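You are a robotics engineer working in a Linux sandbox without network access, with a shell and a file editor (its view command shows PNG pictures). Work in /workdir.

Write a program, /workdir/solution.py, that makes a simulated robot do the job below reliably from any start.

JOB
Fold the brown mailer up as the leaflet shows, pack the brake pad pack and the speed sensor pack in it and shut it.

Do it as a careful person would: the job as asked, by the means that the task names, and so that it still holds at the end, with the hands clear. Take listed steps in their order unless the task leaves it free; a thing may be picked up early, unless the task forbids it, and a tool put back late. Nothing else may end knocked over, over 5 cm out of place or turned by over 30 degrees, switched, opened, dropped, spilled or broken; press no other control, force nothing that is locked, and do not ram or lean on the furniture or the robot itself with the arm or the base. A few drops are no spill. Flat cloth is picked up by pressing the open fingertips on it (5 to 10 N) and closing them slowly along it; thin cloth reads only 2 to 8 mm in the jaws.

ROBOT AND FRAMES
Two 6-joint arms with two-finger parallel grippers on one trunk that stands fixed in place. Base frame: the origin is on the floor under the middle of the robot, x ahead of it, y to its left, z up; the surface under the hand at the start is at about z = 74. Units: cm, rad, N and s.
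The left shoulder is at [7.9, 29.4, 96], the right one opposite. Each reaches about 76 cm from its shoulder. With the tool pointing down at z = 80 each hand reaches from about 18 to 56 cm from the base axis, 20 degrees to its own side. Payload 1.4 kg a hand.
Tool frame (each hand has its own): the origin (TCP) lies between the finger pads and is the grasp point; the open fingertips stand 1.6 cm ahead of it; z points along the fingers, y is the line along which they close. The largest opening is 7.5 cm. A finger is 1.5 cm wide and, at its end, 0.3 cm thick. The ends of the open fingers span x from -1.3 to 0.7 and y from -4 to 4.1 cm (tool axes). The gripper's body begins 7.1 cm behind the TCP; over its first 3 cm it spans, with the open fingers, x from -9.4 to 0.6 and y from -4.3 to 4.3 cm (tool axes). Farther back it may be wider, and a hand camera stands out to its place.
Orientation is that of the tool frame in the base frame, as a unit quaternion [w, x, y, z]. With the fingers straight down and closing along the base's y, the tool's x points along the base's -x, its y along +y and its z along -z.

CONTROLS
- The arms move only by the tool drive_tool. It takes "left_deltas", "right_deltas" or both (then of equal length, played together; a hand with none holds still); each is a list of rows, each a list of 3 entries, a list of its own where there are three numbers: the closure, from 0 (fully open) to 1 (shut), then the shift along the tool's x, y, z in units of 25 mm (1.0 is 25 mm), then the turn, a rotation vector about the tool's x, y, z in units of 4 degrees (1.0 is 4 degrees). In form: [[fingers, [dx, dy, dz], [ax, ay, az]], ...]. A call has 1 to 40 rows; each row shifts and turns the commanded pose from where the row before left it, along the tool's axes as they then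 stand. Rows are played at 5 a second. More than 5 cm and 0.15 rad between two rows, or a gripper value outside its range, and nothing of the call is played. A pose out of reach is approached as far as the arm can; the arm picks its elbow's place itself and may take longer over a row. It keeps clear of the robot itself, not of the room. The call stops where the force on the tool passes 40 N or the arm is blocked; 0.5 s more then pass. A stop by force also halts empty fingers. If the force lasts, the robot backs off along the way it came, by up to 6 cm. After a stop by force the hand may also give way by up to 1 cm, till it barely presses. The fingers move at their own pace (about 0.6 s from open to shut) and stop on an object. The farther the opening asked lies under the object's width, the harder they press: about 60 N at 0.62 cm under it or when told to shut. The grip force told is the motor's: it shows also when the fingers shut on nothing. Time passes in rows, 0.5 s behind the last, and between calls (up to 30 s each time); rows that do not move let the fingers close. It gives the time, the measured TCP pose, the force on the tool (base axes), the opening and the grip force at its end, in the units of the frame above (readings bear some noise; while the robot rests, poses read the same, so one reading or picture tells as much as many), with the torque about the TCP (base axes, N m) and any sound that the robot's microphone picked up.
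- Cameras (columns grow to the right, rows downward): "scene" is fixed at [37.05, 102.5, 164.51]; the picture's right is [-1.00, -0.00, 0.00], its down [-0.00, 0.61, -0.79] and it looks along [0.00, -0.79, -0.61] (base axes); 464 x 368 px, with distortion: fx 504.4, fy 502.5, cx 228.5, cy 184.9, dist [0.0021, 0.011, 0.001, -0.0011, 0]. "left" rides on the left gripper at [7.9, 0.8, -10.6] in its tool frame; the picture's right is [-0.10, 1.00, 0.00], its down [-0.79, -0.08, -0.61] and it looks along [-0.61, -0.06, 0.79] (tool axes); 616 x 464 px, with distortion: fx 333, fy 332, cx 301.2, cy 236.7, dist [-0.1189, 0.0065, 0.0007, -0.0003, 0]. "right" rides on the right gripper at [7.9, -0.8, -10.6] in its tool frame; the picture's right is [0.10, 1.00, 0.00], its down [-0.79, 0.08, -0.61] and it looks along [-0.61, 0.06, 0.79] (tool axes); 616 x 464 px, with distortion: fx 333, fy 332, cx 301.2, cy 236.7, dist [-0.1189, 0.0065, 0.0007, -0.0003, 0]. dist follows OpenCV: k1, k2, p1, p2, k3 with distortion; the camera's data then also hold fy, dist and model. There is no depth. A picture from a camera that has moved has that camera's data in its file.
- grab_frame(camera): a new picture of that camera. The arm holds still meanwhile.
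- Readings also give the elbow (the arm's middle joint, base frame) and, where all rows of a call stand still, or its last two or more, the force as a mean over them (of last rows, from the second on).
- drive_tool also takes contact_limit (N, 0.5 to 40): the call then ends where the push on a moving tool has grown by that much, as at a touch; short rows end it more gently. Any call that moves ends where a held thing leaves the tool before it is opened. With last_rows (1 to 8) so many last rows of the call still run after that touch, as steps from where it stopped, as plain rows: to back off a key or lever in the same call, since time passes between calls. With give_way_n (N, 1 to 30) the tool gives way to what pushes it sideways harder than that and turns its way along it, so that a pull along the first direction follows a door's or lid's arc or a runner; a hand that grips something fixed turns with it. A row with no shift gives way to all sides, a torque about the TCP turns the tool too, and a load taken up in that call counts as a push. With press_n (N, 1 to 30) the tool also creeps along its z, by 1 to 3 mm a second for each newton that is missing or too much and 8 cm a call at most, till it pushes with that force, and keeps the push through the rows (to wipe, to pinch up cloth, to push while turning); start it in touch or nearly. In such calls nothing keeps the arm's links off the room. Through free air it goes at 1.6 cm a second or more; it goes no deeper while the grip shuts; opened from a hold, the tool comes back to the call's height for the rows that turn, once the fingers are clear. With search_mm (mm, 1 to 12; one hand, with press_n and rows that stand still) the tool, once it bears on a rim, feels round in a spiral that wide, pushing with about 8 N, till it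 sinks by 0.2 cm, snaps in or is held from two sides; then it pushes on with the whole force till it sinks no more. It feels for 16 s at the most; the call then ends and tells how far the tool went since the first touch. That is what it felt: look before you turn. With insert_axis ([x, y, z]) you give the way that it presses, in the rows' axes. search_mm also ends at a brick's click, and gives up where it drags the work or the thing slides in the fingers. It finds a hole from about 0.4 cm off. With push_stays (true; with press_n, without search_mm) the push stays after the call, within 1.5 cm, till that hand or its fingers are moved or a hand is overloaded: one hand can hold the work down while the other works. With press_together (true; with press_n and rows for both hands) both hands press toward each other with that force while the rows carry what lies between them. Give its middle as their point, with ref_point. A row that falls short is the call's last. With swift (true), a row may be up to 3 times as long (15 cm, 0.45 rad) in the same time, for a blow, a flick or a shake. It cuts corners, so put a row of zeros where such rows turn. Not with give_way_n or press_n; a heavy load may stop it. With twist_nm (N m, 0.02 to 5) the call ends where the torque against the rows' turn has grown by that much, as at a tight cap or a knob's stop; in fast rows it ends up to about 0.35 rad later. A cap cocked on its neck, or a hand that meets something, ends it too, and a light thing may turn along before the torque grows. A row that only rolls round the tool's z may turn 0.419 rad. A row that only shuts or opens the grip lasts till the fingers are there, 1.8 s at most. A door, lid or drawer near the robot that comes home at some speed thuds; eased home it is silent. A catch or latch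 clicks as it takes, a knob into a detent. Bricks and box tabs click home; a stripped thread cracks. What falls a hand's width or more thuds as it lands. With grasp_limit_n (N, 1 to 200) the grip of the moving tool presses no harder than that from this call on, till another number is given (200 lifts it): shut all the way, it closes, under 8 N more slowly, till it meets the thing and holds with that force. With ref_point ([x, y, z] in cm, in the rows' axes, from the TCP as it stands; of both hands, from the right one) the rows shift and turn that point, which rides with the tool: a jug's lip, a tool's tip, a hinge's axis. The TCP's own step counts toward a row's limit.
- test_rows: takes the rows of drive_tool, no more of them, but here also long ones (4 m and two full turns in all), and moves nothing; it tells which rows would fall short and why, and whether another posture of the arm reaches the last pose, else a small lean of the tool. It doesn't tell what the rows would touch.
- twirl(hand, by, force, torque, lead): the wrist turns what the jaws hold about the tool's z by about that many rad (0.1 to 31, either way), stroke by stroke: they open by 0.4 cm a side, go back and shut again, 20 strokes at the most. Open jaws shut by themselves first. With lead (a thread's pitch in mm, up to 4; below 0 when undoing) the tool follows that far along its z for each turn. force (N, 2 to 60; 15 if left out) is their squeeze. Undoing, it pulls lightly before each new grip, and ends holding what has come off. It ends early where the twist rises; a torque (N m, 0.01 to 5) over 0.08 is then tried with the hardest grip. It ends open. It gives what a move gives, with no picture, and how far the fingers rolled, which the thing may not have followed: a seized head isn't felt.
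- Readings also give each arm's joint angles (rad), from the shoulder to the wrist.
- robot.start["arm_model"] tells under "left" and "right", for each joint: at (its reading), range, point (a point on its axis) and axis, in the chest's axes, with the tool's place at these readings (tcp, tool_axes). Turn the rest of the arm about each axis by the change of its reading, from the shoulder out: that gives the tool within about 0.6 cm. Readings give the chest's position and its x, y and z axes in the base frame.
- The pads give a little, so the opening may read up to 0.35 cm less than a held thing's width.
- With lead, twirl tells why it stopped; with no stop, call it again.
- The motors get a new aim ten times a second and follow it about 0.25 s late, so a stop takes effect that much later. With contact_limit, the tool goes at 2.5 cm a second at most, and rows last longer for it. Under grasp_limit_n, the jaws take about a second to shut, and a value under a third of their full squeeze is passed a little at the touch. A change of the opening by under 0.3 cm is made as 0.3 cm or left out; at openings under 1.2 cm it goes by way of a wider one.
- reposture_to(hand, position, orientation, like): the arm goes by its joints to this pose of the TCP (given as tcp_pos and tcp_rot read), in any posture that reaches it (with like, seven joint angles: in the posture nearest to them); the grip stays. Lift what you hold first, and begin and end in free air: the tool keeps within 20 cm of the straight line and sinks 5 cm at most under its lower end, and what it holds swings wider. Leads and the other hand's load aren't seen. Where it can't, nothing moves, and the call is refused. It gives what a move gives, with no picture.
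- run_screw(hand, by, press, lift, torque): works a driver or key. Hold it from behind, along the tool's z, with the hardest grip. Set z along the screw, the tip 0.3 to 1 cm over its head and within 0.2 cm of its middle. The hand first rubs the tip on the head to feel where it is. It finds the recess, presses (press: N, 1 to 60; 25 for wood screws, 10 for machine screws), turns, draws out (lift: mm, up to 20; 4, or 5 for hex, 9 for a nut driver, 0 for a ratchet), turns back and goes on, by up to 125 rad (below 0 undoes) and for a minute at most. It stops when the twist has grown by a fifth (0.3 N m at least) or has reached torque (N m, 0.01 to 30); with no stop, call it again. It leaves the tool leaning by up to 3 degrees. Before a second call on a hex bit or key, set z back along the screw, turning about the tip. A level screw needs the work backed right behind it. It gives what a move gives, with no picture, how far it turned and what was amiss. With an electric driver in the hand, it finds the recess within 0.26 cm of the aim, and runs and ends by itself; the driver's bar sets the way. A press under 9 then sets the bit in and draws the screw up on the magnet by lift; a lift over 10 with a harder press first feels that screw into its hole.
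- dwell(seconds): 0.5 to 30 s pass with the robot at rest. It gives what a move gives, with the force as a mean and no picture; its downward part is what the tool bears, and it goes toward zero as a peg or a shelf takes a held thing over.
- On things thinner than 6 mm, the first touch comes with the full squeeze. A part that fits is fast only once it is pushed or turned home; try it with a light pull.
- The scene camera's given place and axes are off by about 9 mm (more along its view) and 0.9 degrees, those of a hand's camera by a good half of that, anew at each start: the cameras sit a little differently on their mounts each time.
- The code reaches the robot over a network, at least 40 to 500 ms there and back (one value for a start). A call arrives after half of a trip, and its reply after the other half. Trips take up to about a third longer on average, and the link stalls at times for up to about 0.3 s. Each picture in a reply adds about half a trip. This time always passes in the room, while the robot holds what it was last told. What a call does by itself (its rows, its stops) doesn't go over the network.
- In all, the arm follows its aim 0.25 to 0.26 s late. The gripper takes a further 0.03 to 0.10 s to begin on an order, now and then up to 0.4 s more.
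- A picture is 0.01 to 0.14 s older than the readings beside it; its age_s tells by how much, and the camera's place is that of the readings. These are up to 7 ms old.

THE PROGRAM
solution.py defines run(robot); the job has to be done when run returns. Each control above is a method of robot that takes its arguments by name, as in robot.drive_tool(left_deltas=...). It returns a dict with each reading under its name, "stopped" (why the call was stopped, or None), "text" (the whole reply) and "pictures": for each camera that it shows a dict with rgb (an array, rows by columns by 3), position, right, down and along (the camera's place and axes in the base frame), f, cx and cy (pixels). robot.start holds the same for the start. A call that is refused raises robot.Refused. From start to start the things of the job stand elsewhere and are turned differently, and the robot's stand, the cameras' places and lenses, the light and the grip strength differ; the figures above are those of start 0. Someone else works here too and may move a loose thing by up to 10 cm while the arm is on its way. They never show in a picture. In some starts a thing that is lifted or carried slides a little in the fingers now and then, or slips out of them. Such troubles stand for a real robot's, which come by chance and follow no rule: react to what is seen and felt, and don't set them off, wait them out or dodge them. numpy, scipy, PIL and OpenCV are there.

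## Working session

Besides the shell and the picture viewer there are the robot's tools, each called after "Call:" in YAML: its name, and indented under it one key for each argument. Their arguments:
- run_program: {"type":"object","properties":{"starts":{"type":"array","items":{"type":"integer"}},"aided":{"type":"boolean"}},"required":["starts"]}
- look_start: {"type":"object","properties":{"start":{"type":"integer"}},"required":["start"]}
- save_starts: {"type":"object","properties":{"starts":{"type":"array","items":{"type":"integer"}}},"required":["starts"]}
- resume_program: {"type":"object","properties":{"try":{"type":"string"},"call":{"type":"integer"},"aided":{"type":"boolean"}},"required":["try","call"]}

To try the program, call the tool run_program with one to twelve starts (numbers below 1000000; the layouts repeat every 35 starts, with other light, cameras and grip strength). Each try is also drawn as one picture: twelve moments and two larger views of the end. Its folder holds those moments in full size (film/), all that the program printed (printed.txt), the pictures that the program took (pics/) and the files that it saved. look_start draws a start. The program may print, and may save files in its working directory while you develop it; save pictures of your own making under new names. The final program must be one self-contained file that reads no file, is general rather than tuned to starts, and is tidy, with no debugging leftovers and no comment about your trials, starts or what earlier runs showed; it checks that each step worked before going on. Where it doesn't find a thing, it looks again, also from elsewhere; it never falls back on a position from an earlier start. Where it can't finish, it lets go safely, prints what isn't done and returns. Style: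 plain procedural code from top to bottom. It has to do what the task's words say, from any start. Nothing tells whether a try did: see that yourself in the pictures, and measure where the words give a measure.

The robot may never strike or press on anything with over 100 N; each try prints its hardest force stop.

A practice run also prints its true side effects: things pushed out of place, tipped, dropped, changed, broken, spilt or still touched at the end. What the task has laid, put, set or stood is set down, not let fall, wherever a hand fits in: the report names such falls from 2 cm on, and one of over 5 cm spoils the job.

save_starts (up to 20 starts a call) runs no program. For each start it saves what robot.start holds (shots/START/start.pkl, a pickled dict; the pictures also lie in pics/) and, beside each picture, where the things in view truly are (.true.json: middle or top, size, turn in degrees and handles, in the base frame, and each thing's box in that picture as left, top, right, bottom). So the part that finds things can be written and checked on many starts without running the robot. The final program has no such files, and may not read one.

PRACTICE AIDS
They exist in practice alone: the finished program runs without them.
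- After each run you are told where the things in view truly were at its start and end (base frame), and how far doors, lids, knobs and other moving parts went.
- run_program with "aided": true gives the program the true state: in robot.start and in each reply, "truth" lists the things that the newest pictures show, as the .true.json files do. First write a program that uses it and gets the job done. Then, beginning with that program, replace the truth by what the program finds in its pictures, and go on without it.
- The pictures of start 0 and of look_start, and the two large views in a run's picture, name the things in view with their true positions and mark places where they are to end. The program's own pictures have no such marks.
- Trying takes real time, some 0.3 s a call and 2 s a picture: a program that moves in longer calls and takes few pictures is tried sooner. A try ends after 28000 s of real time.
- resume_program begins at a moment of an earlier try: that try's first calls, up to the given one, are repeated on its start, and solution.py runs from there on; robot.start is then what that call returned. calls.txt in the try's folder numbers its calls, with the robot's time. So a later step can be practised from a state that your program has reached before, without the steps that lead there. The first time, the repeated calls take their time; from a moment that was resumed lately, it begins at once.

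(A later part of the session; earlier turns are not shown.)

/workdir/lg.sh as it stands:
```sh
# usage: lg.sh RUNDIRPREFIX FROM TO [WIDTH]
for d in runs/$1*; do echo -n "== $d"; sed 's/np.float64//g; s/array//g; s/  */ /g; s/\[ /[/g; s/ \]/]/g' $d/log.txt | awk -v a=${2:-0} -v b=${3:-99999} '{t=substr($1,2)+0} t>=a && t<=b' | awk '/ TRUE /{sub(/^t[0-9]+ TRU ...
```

Call:
run_program:
  starts: [1,2,3,5]
  aided: true

```text
start 1: the program ran to its end; ended at 657 s after 258 calls; force stops 0; side effects: none; picture: runs/091_start1/film.png
truly, at the start (base frame, cm): brown mailer middle [49.8, -9.5, 74.1], turned -114.0 degrees; brake pad pack middle [40.8, 19.3, 74.8], turned -9.0 degrees; brown mailer inside top [50.2, -9.7, 74.3], turned -114.0 degrees; speed sensor pack middle [54.4, -38.2, 74.8], turned 180.0 degrees; brown mailer right front ear middle [37.5, -16.5, 74.1], turned to -0.0 degrees (shut 90.0, open 0.0); brown mailer right inner wall middle [42.2, -26.5, 74.1], turned to 0.0 degrees (shut 90.0, open 0.0); brown mailer right wall top middle [43.5, -23.6, 74.1], turned to 0.0 degrees (shut 90.0, open 0.0); brown mailer right outer wall middle [44.8, -20.7, 74.1], turned to -0.0 degrees (shut 90.0, open 0.0); brown mailer front wall middle [42.1, -6.0, 74.1], turned to 0.0 degrees (shut 90.0, open 0.0); brown mailer right back ear middle [52.8, -23.4, 74.1], turned to 0.0 degrees (shut 90.0, open 0.0); brown mailer left front ear middle [46.9, 4.4, 74.1], turned to -0.0 degrees (shut 90.0, open 0.0); brown mailer back wall middle [57.7, -13.0, 74.1], turned to -0.0 degrees (shut 90.0, open 0.0); brown mailer right lid wing middle [61.2, -25.9, 74.1], turned to 0.0 degrees (shut 90.0, open 0.0); brown mailer left outer wall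 middle [54.9, 1.7, 74.1], turned to -0.0 degrees (shut 90.0, open 0.0); brown mailer left wall top middle [56.2, 4.6, 74.1], turned to 0.0 degrees (shut 90.0, open 0.0); brown mailer left inner wall middle [57.5, 7.5, 74.1], turned to 0.0 degrees (shut 90.0, open 0.0)
truly, at the end (base frame, cm): brown mailer middle [42.8, -1.0, 74.1], turned -90.0 degrees; brake pad pack middle [39.5, 42.1, 74.8], turned 20.0 degrees; brown mailer inside top [43.2, -1.0, 74.3], turned -90.0 degrees; speed sensor pack middle [40.4, -41.8, 74.8], turned 161.0 degrees; brown mailer right inner wall middle [42.8, -19.7, 74.3], turned to -0.0 degrees (shut 90.0, open 0.0); brown mailer left inner wall middle [42.7, 17.7, 74.3], turned to -0.0 degrees (shut 90.0, open 0.0); brown mailer left front ear middle [36.3, 10.4, 76.8], turned to -10.7 degrees (shut 90.0, open 0.0); brown mailer right wall top middle [42.8, -16.5, 74.2], turned to 1.0 degrees (shut 90.0, open 0.0); brown mailer left wall top middle [42.8, 14.5, 74.2], turned to -0.0 degrees (shut 90.0, open 0.0); brown mailer right front ear middle [39.3, -9.9, 77.2], turned to 91.8 degrees (shut 90.0, open 0.0); brown mailer right outer wall middle [42.8, -13.2, 74.2], turned to 0.4 degrees (shut 90.0, open 0.0); brown mailer right back ear middle [48.9, -10.1, 77.8], turned to 86.1 degrees (shut 90.0, open 0.0); brown mailer left outer wall middle [42.8, 11.3, 74.2], turned to 0.7 degrees (shut 90.0, open 0.0); brown mailer right lid wing middle [57.1, -11.3, 81.5], turned to 0.3 degrees (shut 90.0, open 0.0); brown mailer left back ear middle [50.5, 10.5, 76.0], turned to 0.5 degrees (shut 90.0, open 0.0); brown mailer left lid wing middle [57.1, 9.4, 81.5], turned to 0.4 degrees (shut 90.0, open 0.0)
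truly, parts that move: brown mailer right front ear turns from 90 (shut) to 0 (open) degrees: -0 at the start, -25.9 to 164.8 on the way, 91.8 at the end; brown mailer right inner wall turns from 90 (shut) to 0 (open) degrees: 0 at the start, 0 to 0 on the way, -0 at the end; brown mailer right wall top turns from 90 (shut) to 0 (open) degrees: 0 at the start, 0 to 1 on the way, 1 at the end; brown mailer right outer wall turns from 90 (shut) to 0 (open) degrees: -0 at the start, -0.1 to 2.6 on the way, 0.4 at the end; brown mailer front wall turns from 90 (shut) to 0 (open) degrees: 0 at the start, -0.1 to 148.4 on the way, 83.6 at the end; brown mailer right back ear turns from 90 (shut) to 0 (open) degrees: 0 at the start, -2.7 to 154.7 on the way, 86.1 at the end; brown mailer left front ear turns from 90 (shut) to 0 (open) degrees: -0 at the start, -25.9 to 0.1 on the way, -10.7 at the end; brown mailer back wall turns from 90 (shut) to 0 (open) degrees: -0 at the start, -0 to 111.4 on the way, 40.5 at the end
fold the back ear: the hands find no room for this
fold the back ear: the hands find no room for this
fold the back ear: the hands find no room for this
fold the back ear: the hands find no room for this
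GAVE UP could not fold the back ear

start 2: the program ran to its end; ended at 300 s after 155 calls; force stops 0; side effects: none; picture: runs/091_start2/film.png
truly, at the start (base frame, cm): brown mailer middle [52.5, -7.0, 74.1], turned 73.0 degrees; brake pad pack middle [43.0, 28.3, 74.8], turned -77.0 degrees; brown mailer inside top [52.1, -6.9, 74.3], turned 73.0 degrees; speed sensor pack middle [32.5, -28.8, 74.8], turned -44.0 degrees; brown mailer left back ear middle [41.0, -15.5, 74.1], turned to 0.0 degrees (shut 90.0, open 0.0); brown mailer left lid wing middle [33.1, -11.8, 74.1], turned to 0.0 degrees (shut 90.0, open 0.0); brown mailer right lid wing middle [39.3, 7.9, 74.1], turned to 0.0 degrees (shut 90.0, open 0.0); brown mailer tuck flap middle [28.6, 0.4, 74.1], turned to -0.0 degrees (shut 90.0, open 0.0); brown mailer left wall top middle [47.8, -21.8, 74.1], turned to 0.0 degrees (shut 90.0, open 0.0); brown mailer left outer wall middle [48.8, -18.7, 74.1], turned to -0.0 degrees (shut 90.0, open 0.0); brown mailer lid middle [36.3, -2.0, 74.1], turned to -0.0 degrees (shut 90.0, open 0.0); brown mailer left inner wall middle [46.9, -24.8, 74.1], turned to 0.0 degrees (shut 90.0, open 0.0); brown mailer back wall middle [44.3, -4.5, 74.1], turned to -0.0 degrees (shut 90.0, open 0.0); brown mailer right back ear middle [47.9, 6.4, 74.1], turned to 0.0 degrees (shut 90.0, open 0.0); brown mailer left front ear middle [57.1, -20.5, 74.1], turned to -0.0 degrees (shut 90.0, open 0.0); brown mailer right outer wall middle [56.1, 4.7, 74.1], turned to -0.0 degrees (shut 90.0, open 0.0)
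truly, at the end (base frame, cm): brown mailer middle [42.4, -0.4, 74.1], turned 35.0 degrees; brake pad pack middle [40.1, 42.1, 74.8], turned -160.0 degrees; brown mailer inside top [42.2, -0.1, 74.3], turned 35.0 degrees; speed sensor pack middle [40.5, -41.8, 74.8], turned -19.0 degrees; brown mailer tuck flap middle [31.8, 15.0, 88.4], turned to 0.1 degrees (shut 90.0, open 0.0); brown mailer right lid wing middle [43.4, 16.4, 82.6], turned to 0.8 degrees (shut 90.0, open 0.0); brown mailer lid middle [34.9, 10.5, 82.5], turned to -0.0 degrees (shut 90.0, open 0.0); brown mailer left front ear middle [36.9, -12.6, 76.6], turned to 0.0 degrees (shut 90.0, open 0.0); brown mailer right back ear middle [47.6, 12.3, 76.2], turned to 0.7 degrees (shut 90.0, open 0.0); brown mailer left lid wing middle [26.4, 4.7, 82.6], turned to 0.6 degrees (shut 90.0, open 0.0); brown mailer back wall middle [38.1, 5.9, 76.3], turned to 47.7 degrees (shut 90.0, open 0.0); brown mailer front wall middle [46.4, -6.1, 76.7], turned to 63.5 degrees (shut 90.0, open 0.0); brown mailer left inner wall middle [27.0, -11.0, 74.2], turned to -0.0 degrees (shut 90.0, open 0.0); brown mailer left wall top middle [29.7, -9.2, 74.2], turned to 0.1 degrees (shut 90.0, open 0.0); brown mailer left outer wall middle [32.3, -7.3, 74.2], turned to 0.1 degrees (shut 90.0, open 0.0); brown mailer right outer wall middle [52.5, 6.6, 74.2], turned to 0.4 degrees (shut 90.0, open 0.0)
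truly, parts that move: brown mailer left back ear turns from 90 (shut) to 0 (open) degrees: 0 at the start, -2.6 to 0.1 on the way, 0.1 at the end; brown mailer left lid wing turns from 90 (shut) to 0 (open) degrees: 0 at the start, 0 to 0.6 on the way, 0.6 at the end; brown mailer right lid wing turns from 90 (shut) to 0 (open) degrees: 0 at the start, 0 to 0.8 on the way, 0.8 at the end; brown mailer tuck flap turns from 90 (shut) to 0 (open) degrees: -0 at the start, -0 to 0.1 on the way, 0.1 at the end; brown mailer left wall top turns from 90 (shut) to 0 (open) degrees: 0 at the start, 0 to 0.2 on the way, 0.1 at the end; brown mailer left outer wall turns from 90 (shut) to 0 (open) degrees: -0 at the start, -0 to 2.8 on the way, 0.1 at the end; brown mailer lid turns from 90 (shut) to 0 (open) degrees: -0 at the start, -0 to 0.6 on the way, -0 at the end; brown mailer left inner wall turns from 90 (shut) to 0 (open) degrees: 0 at the start, 0 to 0 on the way, -0 at the end
raise the front and back walls: the hands find no room for this
raise the front and back walls: the hands find no room for this
raise the front and back walls: the hands find no room for this
GAVE UP could not raise the front and back walls

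start 3: the program ran to its end; ended at 325 s after 156 calls; force stops 0; side effects: none; picture: runs/091_start3/film.png
truly, at the start (base frame, cm): brown mailer middle [45.9, -7.3, 74.1], turned 99.0 degrees; brake pad pack middle [37.6, 42.4, 74.8], turned -130.0 degrees; brown mailer inside top [45.5, -7.4, 74.3], turned 99.0 degrees; speed sensor pack middle [32.6, -32.7, 74.8], turned -109.0 degrees; brown mailer lid middle [29.2, -10.0, 74.1], turned to -0.0 degrees (shut 90.0, open 0.0); brown mailer left lid wing middle [30.7, -20.2, 74.1], turned to 0.0 degrees (shut 90.0, open 0.0); brown mailer back wall middle [37.4, -8.7, 74.1], turned to -0.0 degrees (shut 90.0, open 0.0); brown mailer tuck flap middle [21.2, -11.3, 74.1], turned to -0.0 degrees (shut 90.0, open 0.0); brown mailer left back ear middle [39.4, -20.0, 74.1], turned to 0.0 degrees (shut 90.0, open 0.0); brown mailer right lid wing middle [27.5, 0.2, 74.1], turned to 0.0 degrees (shut 90.0, open 0.0); brown mailer right back ear middle [35.8, 2.7, 74.1], turned to 0.0 degrees (shut 90.0, open 0.0); brown mailer left outer wall middle [47.8, -19.4, 74.1], turned to -0.0 degrees (shut 90.0, open 0.0); brown mailer left wall top middle [48.3, -22.6, 74.1], turned to 0.0 degrees (shut 90.0, open 0.0); brown mailer left inner wall middle [48.8, -25.8, 74.1], turned to 0.0 degrees (shut 90.0, open 0.0); brown mailer right outer wall middle [44.0, 4.8, 74.1], turned to -0.0 degrees (shut 90.0, open 0.0); brown mailer front wall middle [54.3, -6.0, 74.1], turned to 0.0 degrees (shut 90.0, open 0.0)
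truly, at the end (base frame, cm): brown mailer middle [42.4, 0.6, 74.1], turned 34.0 degrees; brake pad pack middle [37.6, 42.4, 74.8], turned -130.0 degrees; brown mailer inside top [42.2, 0.9, 74.3], turned 34.0 degrees; speed sensor pack middle [40.8, -41.4, 74.8], turned 163.0 degrees; brown mailer tuck flap middle [32.2, 16.0, 88.6], turned to 0.1 degrees (shut 90.0, open 0.0); brown mailer right lid wing middle [43.7, 17.3, 82.7], turned to 0.6 degrees (shut 90.0, open 0.0); brown mailer lid middle [35.1, 11.5, 82.6], turned to 0.1 degrees (shut 90.0, open 0.0); brown mailer left front ear middle [36.7, -11.5, 76.6], turned to 0.0 degrees (shut 90.0, open 0.0); brown mailer right back ear middle [47.8, 13.2, 76.2], turned to 1.1 degrees (shut 90.0, open 0.0); brown mailer left lid wing middle [26.5, 5.9, 82.7], turned to 0.7 degrees (shut 90.0, open 0.0); brown mailer back wall middle [38.2, 6.9, 76.3], turned to 48.3 degrees (shut 90.0, open 0.0); brown mailer front wall middle [46.3, -5.2, 76.7], turned to 63.0 degrees (shut 90.0, open 0.0); brown mailer left inner wall middle [26.9, -9.8, 74.2], turned to -0.0 degrees (shut 90.0, open 0.0); brown mailer left wall top middle [29.5, -8.0, 74.2], turned to 0.1 degrees (shut 90.0, open 0.0); brown mailer left outer wall middle [32.2, -6.2, 74.2], turned to 0.0 degrees (shut 90.0, open 0.0); brown mailer right outer wall middle [52.6, 7.4, 74.2], turned to 0.5 degrees (shut 90.0, open 0.0)
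truly, parts that move: brown mailer lid turns from 90 (shut) to 0 (open) degrees: -0 at the start, -0 to 0.6 on the way, 0.1 at the end; brown mailer left lid wing turns from 90 (shut) to 0 (open) degrees: 0 at the start, 0 to 0.7 on the way, 0.7 at the end; brown mailer back wall turns from 90 (shut) to 0 (open) degrees: -0 at the start, -0 to 108.4 on the way, 48.3 at the end; brown mailer tuck flap turns from 90 (shut) to 0 (open) degrees: -0 at the start, -0 to 0.1 on the way, 0.1 at the end; brown mailer left back ear turns from 90 (shut) to 0 (open) degrees: 0 at the start, -2.7 to 0.6 on the way, 0.6 at the end; brown mailer right lid wing turns from 90 (shut) to 0 (open) degrees: 0 at the start, 0 to 0.6 on the way, 0.6 at the end; brown mailer right back ear turns from 90 (shut) to 0 (open) degrees: 0 at the start, -3.1 to 1.1 on the way, 1.1 at the end; brown mailer left outer wall turns from 90 (shut) to 0 (open) degrees: -0 at the start, -0 to 2.8 on the way, 0 at the end
raise the front and back walls: the hands find no room for this
raise the front and back walls: the hands find no room for this
raise the front and back walls: the hands find no room for this
GAVE UP could not raise the front and back walls

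start 5: the program ran to its end; ended at 888 s after 402 calls; force stops 1, the hardest at 40 N; side effects: none; picture: runs/091_start5/film.png
truly, at the start (base frame, cm): brown mailer middle [48.9, -6.0, 74.1], turned -7.0 degrees; brake pad pack middle [33.6, 19.2, 74.8], turned -171.0 degrees; brown mailer inside top [49.0, -5.6, 74.3], turned -7.0 degrees; speed sensor pack middle [41.5, -25.2, 74.8], turned 113.0 degrees; brown mailer left front ear middle [36.5, -13.0, 74.1], turned to -0.0 degrees (shut 90.0, open 0.0); brown mailer left back ear middle [38.5, 3.7, 74.1], turned to 0.0 degrees (shut 90.0, open 0.0); brown mailer left lid wing middle [40.6, 12.1, 74.1], turned to 0.0 degrees (shut 90.0, open 0.0); brown mailer front wall middle [47.9, -14.5, 74.1], turned to 0.0 degrees (shut 90.0, open 0.0); brown mailer left outer wall middle [36.7, -4.6, 74.1], turned to -0.0 degrees (shut 90.0, open 0.0); brown mailer left inner wall middle [30.4, -3.9, 74.1], turned to 0.0 degrees (shut 90.0, open 0.0); brown mailer left wall top middle [33.5, -4.2, 74.1], turned to 0.0 degrees (shut 90.0, open 0.0); brown mailer lid middle [50.9, 10.8, 74.1], turned to -0.0 degrees (shut 90.0, open 0.0); brown mailer back wall middle [49.9, 2.5, 74.1], turned to -0.0 degrees (shut 90.0, open 0.0); brown mailer tuck flap middle [51.8, 18.8, 74.1], turned to -0.0 degrees (shut 90.0, open 0.0); brown mailer right front ear middle [59.4, -15.7, 74.1], turned to -0.0 degrees (shut 90.0, open 0.0); brown mailer right outer wall middle [61.1, -7.4, 74.1], turned to -0.0 degrees (shut 90.0, open 0.0)
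truly, at the end (base frame, cm): brown mailer middle [42.3, -0.6, 74.1], turned -90.0 degrees; brake pad pack middle [41.0, 41.5, 74.8], turned -162.0 degrees; brown mailer inside top [42.7, -0.6, 74.3], turned -90.0 degrees; speed sensor pack middle [40.1, -42.4, 74.8], turned -21.0 degrees; brown mailer right lid wing middle [48.6, -10.9, 85.5], turned to -0.5 degrees (shut 90.0, open 0.0); brown mailer left lid wing middle [48.6, 9.7, 85.5], turned to -0.5 degrees (shut 90.0, open 0.0); brown mailer left inner wall middle [42.3, 17.6, 77.1], turned to -1.5 degrees (shut 90.0, open 0.0); brown mailer right wall top middle [42.3, -9.6, 80.0], turned to 80.5 degrees (shut 90.0, open 0.0); brown mailer left wall top middle [42.3, 14.6, 76.1], turned to -0.1 degrees (shut 90.0, open 0.0); brown mailer tuck flap middle [49.0, -0.6, 93.4], turned to 0.2 degrees (shut 90.0, open 0.0); brown mailer right outer wall middle [42.3, -9.9, 77.1], turned to 89.6 degrees (shut 90.0, open 0.0); brown mailer right front ear middle [39.1, -9.6, 76.9], turned to 89.5 degrees (shut 90.0, open 0.0); brown mailer right inner wall middle [42.3, -9.2, 77.2], turned to 98.7 degrees (shut 90.0, open 0.0); brown mailer right back ear middle [45.6, -9.6, 77.0], turned to 89.5 degrees (shut 90.0, open 0.0); brown mailer left outer wall middle [42.3, 11.5, 75.1], turned to 18.7 degrees (shut 90.0, open 0.0); brown mailer left front ear middle [39.1, 8.3, 76.9], turned to 91.7 degrees (shut 90.0, open 0.0)
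truly, parts that move: brown mailer left front ear turns from 90 (shut) to 0 (open) degrees: -0 at the start, -22.4 to 166.1 on the way, 91.7 at the end; brown mailer left back ear turns from 90 (shut) to 0 (open) degrees: 0 at the start, 0 to 161.3 on the way, 86.8 at the end; brown mailer left lid wing turns from 90 (shut) to 0 (open) degrees: 0 at the start, -0.5 to 0.4 on the way, -0.5 at the end; brown mailer front wall turns from 90 (shut) to 0 (open) degrees: 0 at the start, 0 to 147 on the way, 89.6 at the end; brown mailer left outer wall turns from 90 (shut) to 0 (open) degrees: -0 at the start, -0.2 to 77.8 on the way, 18.7 at the end; brown mailer left inner wall turns from 90 (shut) to 0 (open) degrees: 0 at the start, -1.5 to 6.7 on the way, -1.5 at the end; brown mailer left wall top turns from 90 (shut) to 0 (open) degrees: 0 at the start, -0.1 to 7.3 on the way, -0.1 at the end; brown mailer lid turns from 90 (shut) to 0 (open) degrees: -0 at the start, -0.6 to 0.6 on the way, -0.5 at the end
lock a side wall: the right hand was held up
lock a side wall: the hands find no room for this
lock a side wall: the hands find no room for this
lock a side wall: the hands find no room for this
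lock a side wall: the hands find no room for this
GAVE UP could not lock a side wall
```

```bash
cd /workdir; python3 sm.py 091 092 093 094
```

```text
== 091_start1 setbrakpadpackasid{}47; setspeesenspackasid{}70; turnblan{}89; turnblan{}107; #lay_out t336
   raisfronandbackwall{back=51/51 front=66/65}176; brinboxhome{}195; brinboxhome{}211; stanfronwallup{fe-=1/-11 fe+=-0/-11}226; #fold_front_and_back t566
   p0.07 foldbackear{fe-=1/-11 fe+=-0/-11 be+=86/86}241; foldfronear{fe-=0/-11 fe+=92/92}247; !fold the back ear: the hands find no room for this foldbackear{fe-=1/-11 be-=1/0}252; !fold the back ear: the hands find no room for this foldbackear{fe-=2/-11 be-=1/0}254; !fold the back ear: the hands find no room for this foldbackear{fe-=2/-11 be-=1/0}256; !fold the back ear: the hands find no room for this foldbackear{fe-=2/-11 be-=1/0}258; !GAVE UP could not fold the back ear
== 091_start2 setbrakpadpackasid{}45; setspeesenspackasid{}62; turnblan{}79; #lay_out t205
   raisfronandbackwall{back=46/48 front=66/64}149; !raise the front and back walls: the hands find no room for this raisfronandbackwall{back=46/48 front=65/64}151; !raise the front and back walls: the hands find no room for this raisfronandbackwall{back=46/48 front=66/64}153; !raise the front and back walls: the hands find no room for this raisfronandbackwall{back=46/48 front=66/64}155; !GAVE UP could not raise the front and back walls
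== 091_start3 ERR[0.1, 0.9, 1.3]@26 setspeesenspackasid{}46; turnblan{}64; turnblan{}81; #lay_out t234
   raisfronandbackwall{back=48/48 front=63/63}150; !raise the front and back walls: the hands find no room for this raisfronandbackwall{back=48/48 front=63/63}152; !raise the front and back walls: the hands find no room for this raisfronandbackwall{back=48/48 front=63/63}154; !raise the front and back walls: the hands find no room for this raisfronandbackwall{back=48/48 front=63/63}156; !GAVE UP could not raise the front and back walls
== 091_start5 setbrakpadpackasid{}44; setspeesenspackasid{}62; turnblan{}79; #lay_out t236
   raisfronandbackwall{back=53/53 front=62/63}148; ERR[0.9, 0.5, 0.3]@163 brinboxhome{}163; ERR[1.0, 0.4, 0.3]@167 brinboxhome{}181; stanfronwallup{fe-=-0/-8 fe+=-0/-8}196; #fold_front_and_back t434
   p0.28 ERR[0.9, 0.6, 0.6]@199 foldbackear{fe-=-0/-8 fe+=-0/-8 be+=85/85}209; ERR[0.9, 0.6, 1.0]@215 foldfronear{fe-=-0/-8 fe+=95/94}215; p0.11 ERR[1.2, 0.6, 0.5]@227 foldbackear{fe-=-0/-8 be-=1/0}231; p0.18 foldbackear{fe-=-0/-8 be-=91/90}237; foldfronear{fe-=92/92}243; #fold_ears t580
   raissidewall{outer-=40/39}258; ERR[0.9, 0.5, 0.6]@288 raissidewall{outer+=44/42}288; STOP(t756 row 2 (right hand): the force on the tool passed its limit a) !lock a side wall: the right hand was held up locksidewall{top+=74/78 be+=81/90}346; H:click, click locksidewall{inner-=2/-2}375; brinboxhome{inner-=2/-2 outer-=15/19}394; !lock a side wall: the hands find no room for this locksidewall{inner-=3/-2 outer-=15/19}396; !lock a side wall: the hands find no room for this locksidewall{inner-=3/-2 outer-=15/19}398; !lock a side wall: the hands find no room for this locksidewall{inner-=3/-2 outer-=15/19}400; !lock a side wall: the hands find no room for this locksidewall{inner-=3/-2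 outer-=15/19}402; !GAVE UP could not lock a side wall
```

```bash
cd /workdir; grep -n "held = \[on_front\|swing = \[on_front\|swing += " runs/07[123]*/solution.py | cut -c1-260; sh lg.sh 091_start5 570 860 170; sed -n '300,346p' runs/091_start5/calls.txt | awk '{printf "%s:%s ",$1,$2}'
```

```text
runs/071_start0/solution.py:1490:    held = [on_front(a, a, f, ahead=3) for a, f in ((20, 15), (40, 5), (60, 0))] + [on_front(78, 78, 0, down=10, ahead=3)]
runs/071_start0/solution.py:1491:    swing = [on_front(a, a, 0, down=12, ahead=3) for a in (92, 106, LIMIT)]
runs/071_start0/solution.py:1492:    swing += [on_front(100, 100, 0, 8), on_front(82, 82, 0, 4), on_front(66, 66, 0, 2), on_front(45, 66, 5), on_front(22, 66, 20),
runs/071_start0/solution.py:1660:    swing += [wedge(10.2, 4.6, 83, 5, step=1, pause=2), wedge(12, 4.4, 66), wedge(15, 4, 52), wedge(23, 5, 50)]
runs/072_start0/solution.py:1490:    held = [on_front(a, a, f, ahead=3) for a, f in ((20, 15), (40, 5), (60, 0))] + [on_front(78, 78, 0, down=10, ahead=3)]
runs/072_start0/solution.py:1491:    swing = [on_front(a, a, 0, down=12, ahead=3) for a in (92, 106, LIMIT)]
runs/072_start0/solution.py:1492:    swing += [on_front(100, 100, 0, 8), on_front(82, 82, 0, 4), on_front(66, 66, 0, 2), on_front(45, 66, 5), on_front(22, 66, 20),
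runs/072_start0/solution.py:1660:    swing += [wedge(10.2, 4.6, 83, 5, step=1, pause=2), wedge(12, 4.4, 66), wedge(15, 4, 52), wedge(23, 5, 50)]
runs/073_start0/solution.py:1490:    held = [on_front(a, a, f, ahead=2) for a, f in ((20, 15), (40, 5), (60, 0))] + [on_front(76, 76, 0, 4, 4.5), on_front(88, 88, 0, 15, 4.5)]
runs/073_start0/solution.py:1491:    swing = [on_front(a, a, f, 15, push) for a, f, push in ((97, 5, 2), (108, 8, -1), (LIMIT, 8, -4))]
runs/073_start0/solution.py:1492:    swing += [on_front(100, 100, 0, 8), on_front(82, 82, 0, 4), on_front(66, 66, 0, 2), on_front(45, 66, 5), on_front(22, 66, 20),
runs/073_start0/solution.py:1660:    swing += [wedge(10.2, 4.6, 83, 5, step=1, pause=2), wedge(12, 4.4, 66), wedge(15, 4, 52), wedge(23, 5, 50)]
== runs/091_start5
t580 obs243 l 0.84 [41.6 -0.1 -91.] err[-0.5 0.6 0.4] fe-=92/92  M243
t580 DONE fold_ears front=89 back=43 fe+=93 be+=84 inner+=2 fe-=92 be-=91 M243
t580 plan left 0.35 [0. 0. 0.] tilt0 az0 | [6. 0. 0.] tilt90 az120
t584 obs245 l 0.86 [41.6 -0.4 -90.9] err[-0.5 0.4 0.6] 
t611 obs258 l 0.85 [40.7 -2. -92.8] err[-0.5 0.5 0.5] outer-=40/39  M258
t624 plan right 1.00 [0. 0. 0.] tilt0 az0 | [-6. 0. 0.] tilt90 az70
t632 obs264 lr 0.91 [40.5 -2.5 -93.] err[-0.6 0.5 0.4] 
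t646 obs272 r 0.90 [40.7 -2.3 -92.9] err[-0.7 0.7 0.7] 
t674 obs288 r 0.91 [40.7 -1.1 -90.4] err[-0.9 0.5 0.6] outer+=44/42  M288
t686 plan right 0.82 [0. 0. 0.] tilt30 az90 | [0. 0. 0.] tilt90 az-35
t691 obs294 lr 0.89 [40.9 -1. -90.6] err[-0.7 0.6 0.2] 
t707 obs303 r 0.83 [41.4 -1.1 -88.4] err[-0.5 0.8 0.4] top+=1/6 
t747 STOP row 5 (right hand): the held thing left the tool 
t756 STOP row 2 (right hand): the force on the tool passed its limit at 40 N (the reading 
t756 ! lock a side wall: the right hand was held up
t779 obs346 lr 0.95 [41.5 -0.9 -89.3] err[-0.5 0.4 0.3] top+=74/78 be+=81/90  M346
t779 plan left 1.00 [0. -1. 0.] tilt20 az90 
t791 obs350 lr 0.87 [41.7 -0.8 -89.4] err[-0.3 0.5 0.2] be+=81/90 
t830 HEARD click, click
t842 obs375 lr 0.94 [41.1 4.9 -99.3] err[-0.5 0.6 0.5] inner-=2/-2 cpu3 M375
t848 plan left 1.00 [0. 0. 0.] tilt90 az90 
t858 obs380 lr 0.86 [41. 4.9 -99.1] err[-0.6 0.6 0.8] 
300:698.9 301:701.4 302:707.4 303:707.7 304:712.8 305:714.0 306:715.3 307:716.3 308:718.1 309:719.4 310:720.3 311:721.2 312:722.2 313:723.1 314:725.1 315:726.1 316:727.0 317:727.9 318:729.9 319:730.8 320:731.7 321:732.6 322:733.6 323:735.3 324:736.2 325:737.2 326:738.1 327:739.0 328:740.7 329:743.0 330:744.7 331:746.8 332:748.5 333:749.8 334:752.6 335:754.9 336:756.0 337:756.9 338:758.4 339:759.9 340:761.4 341:762.9 342:764.4 343:772.6 344:778.9 345:779.2 346:779.5 
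```

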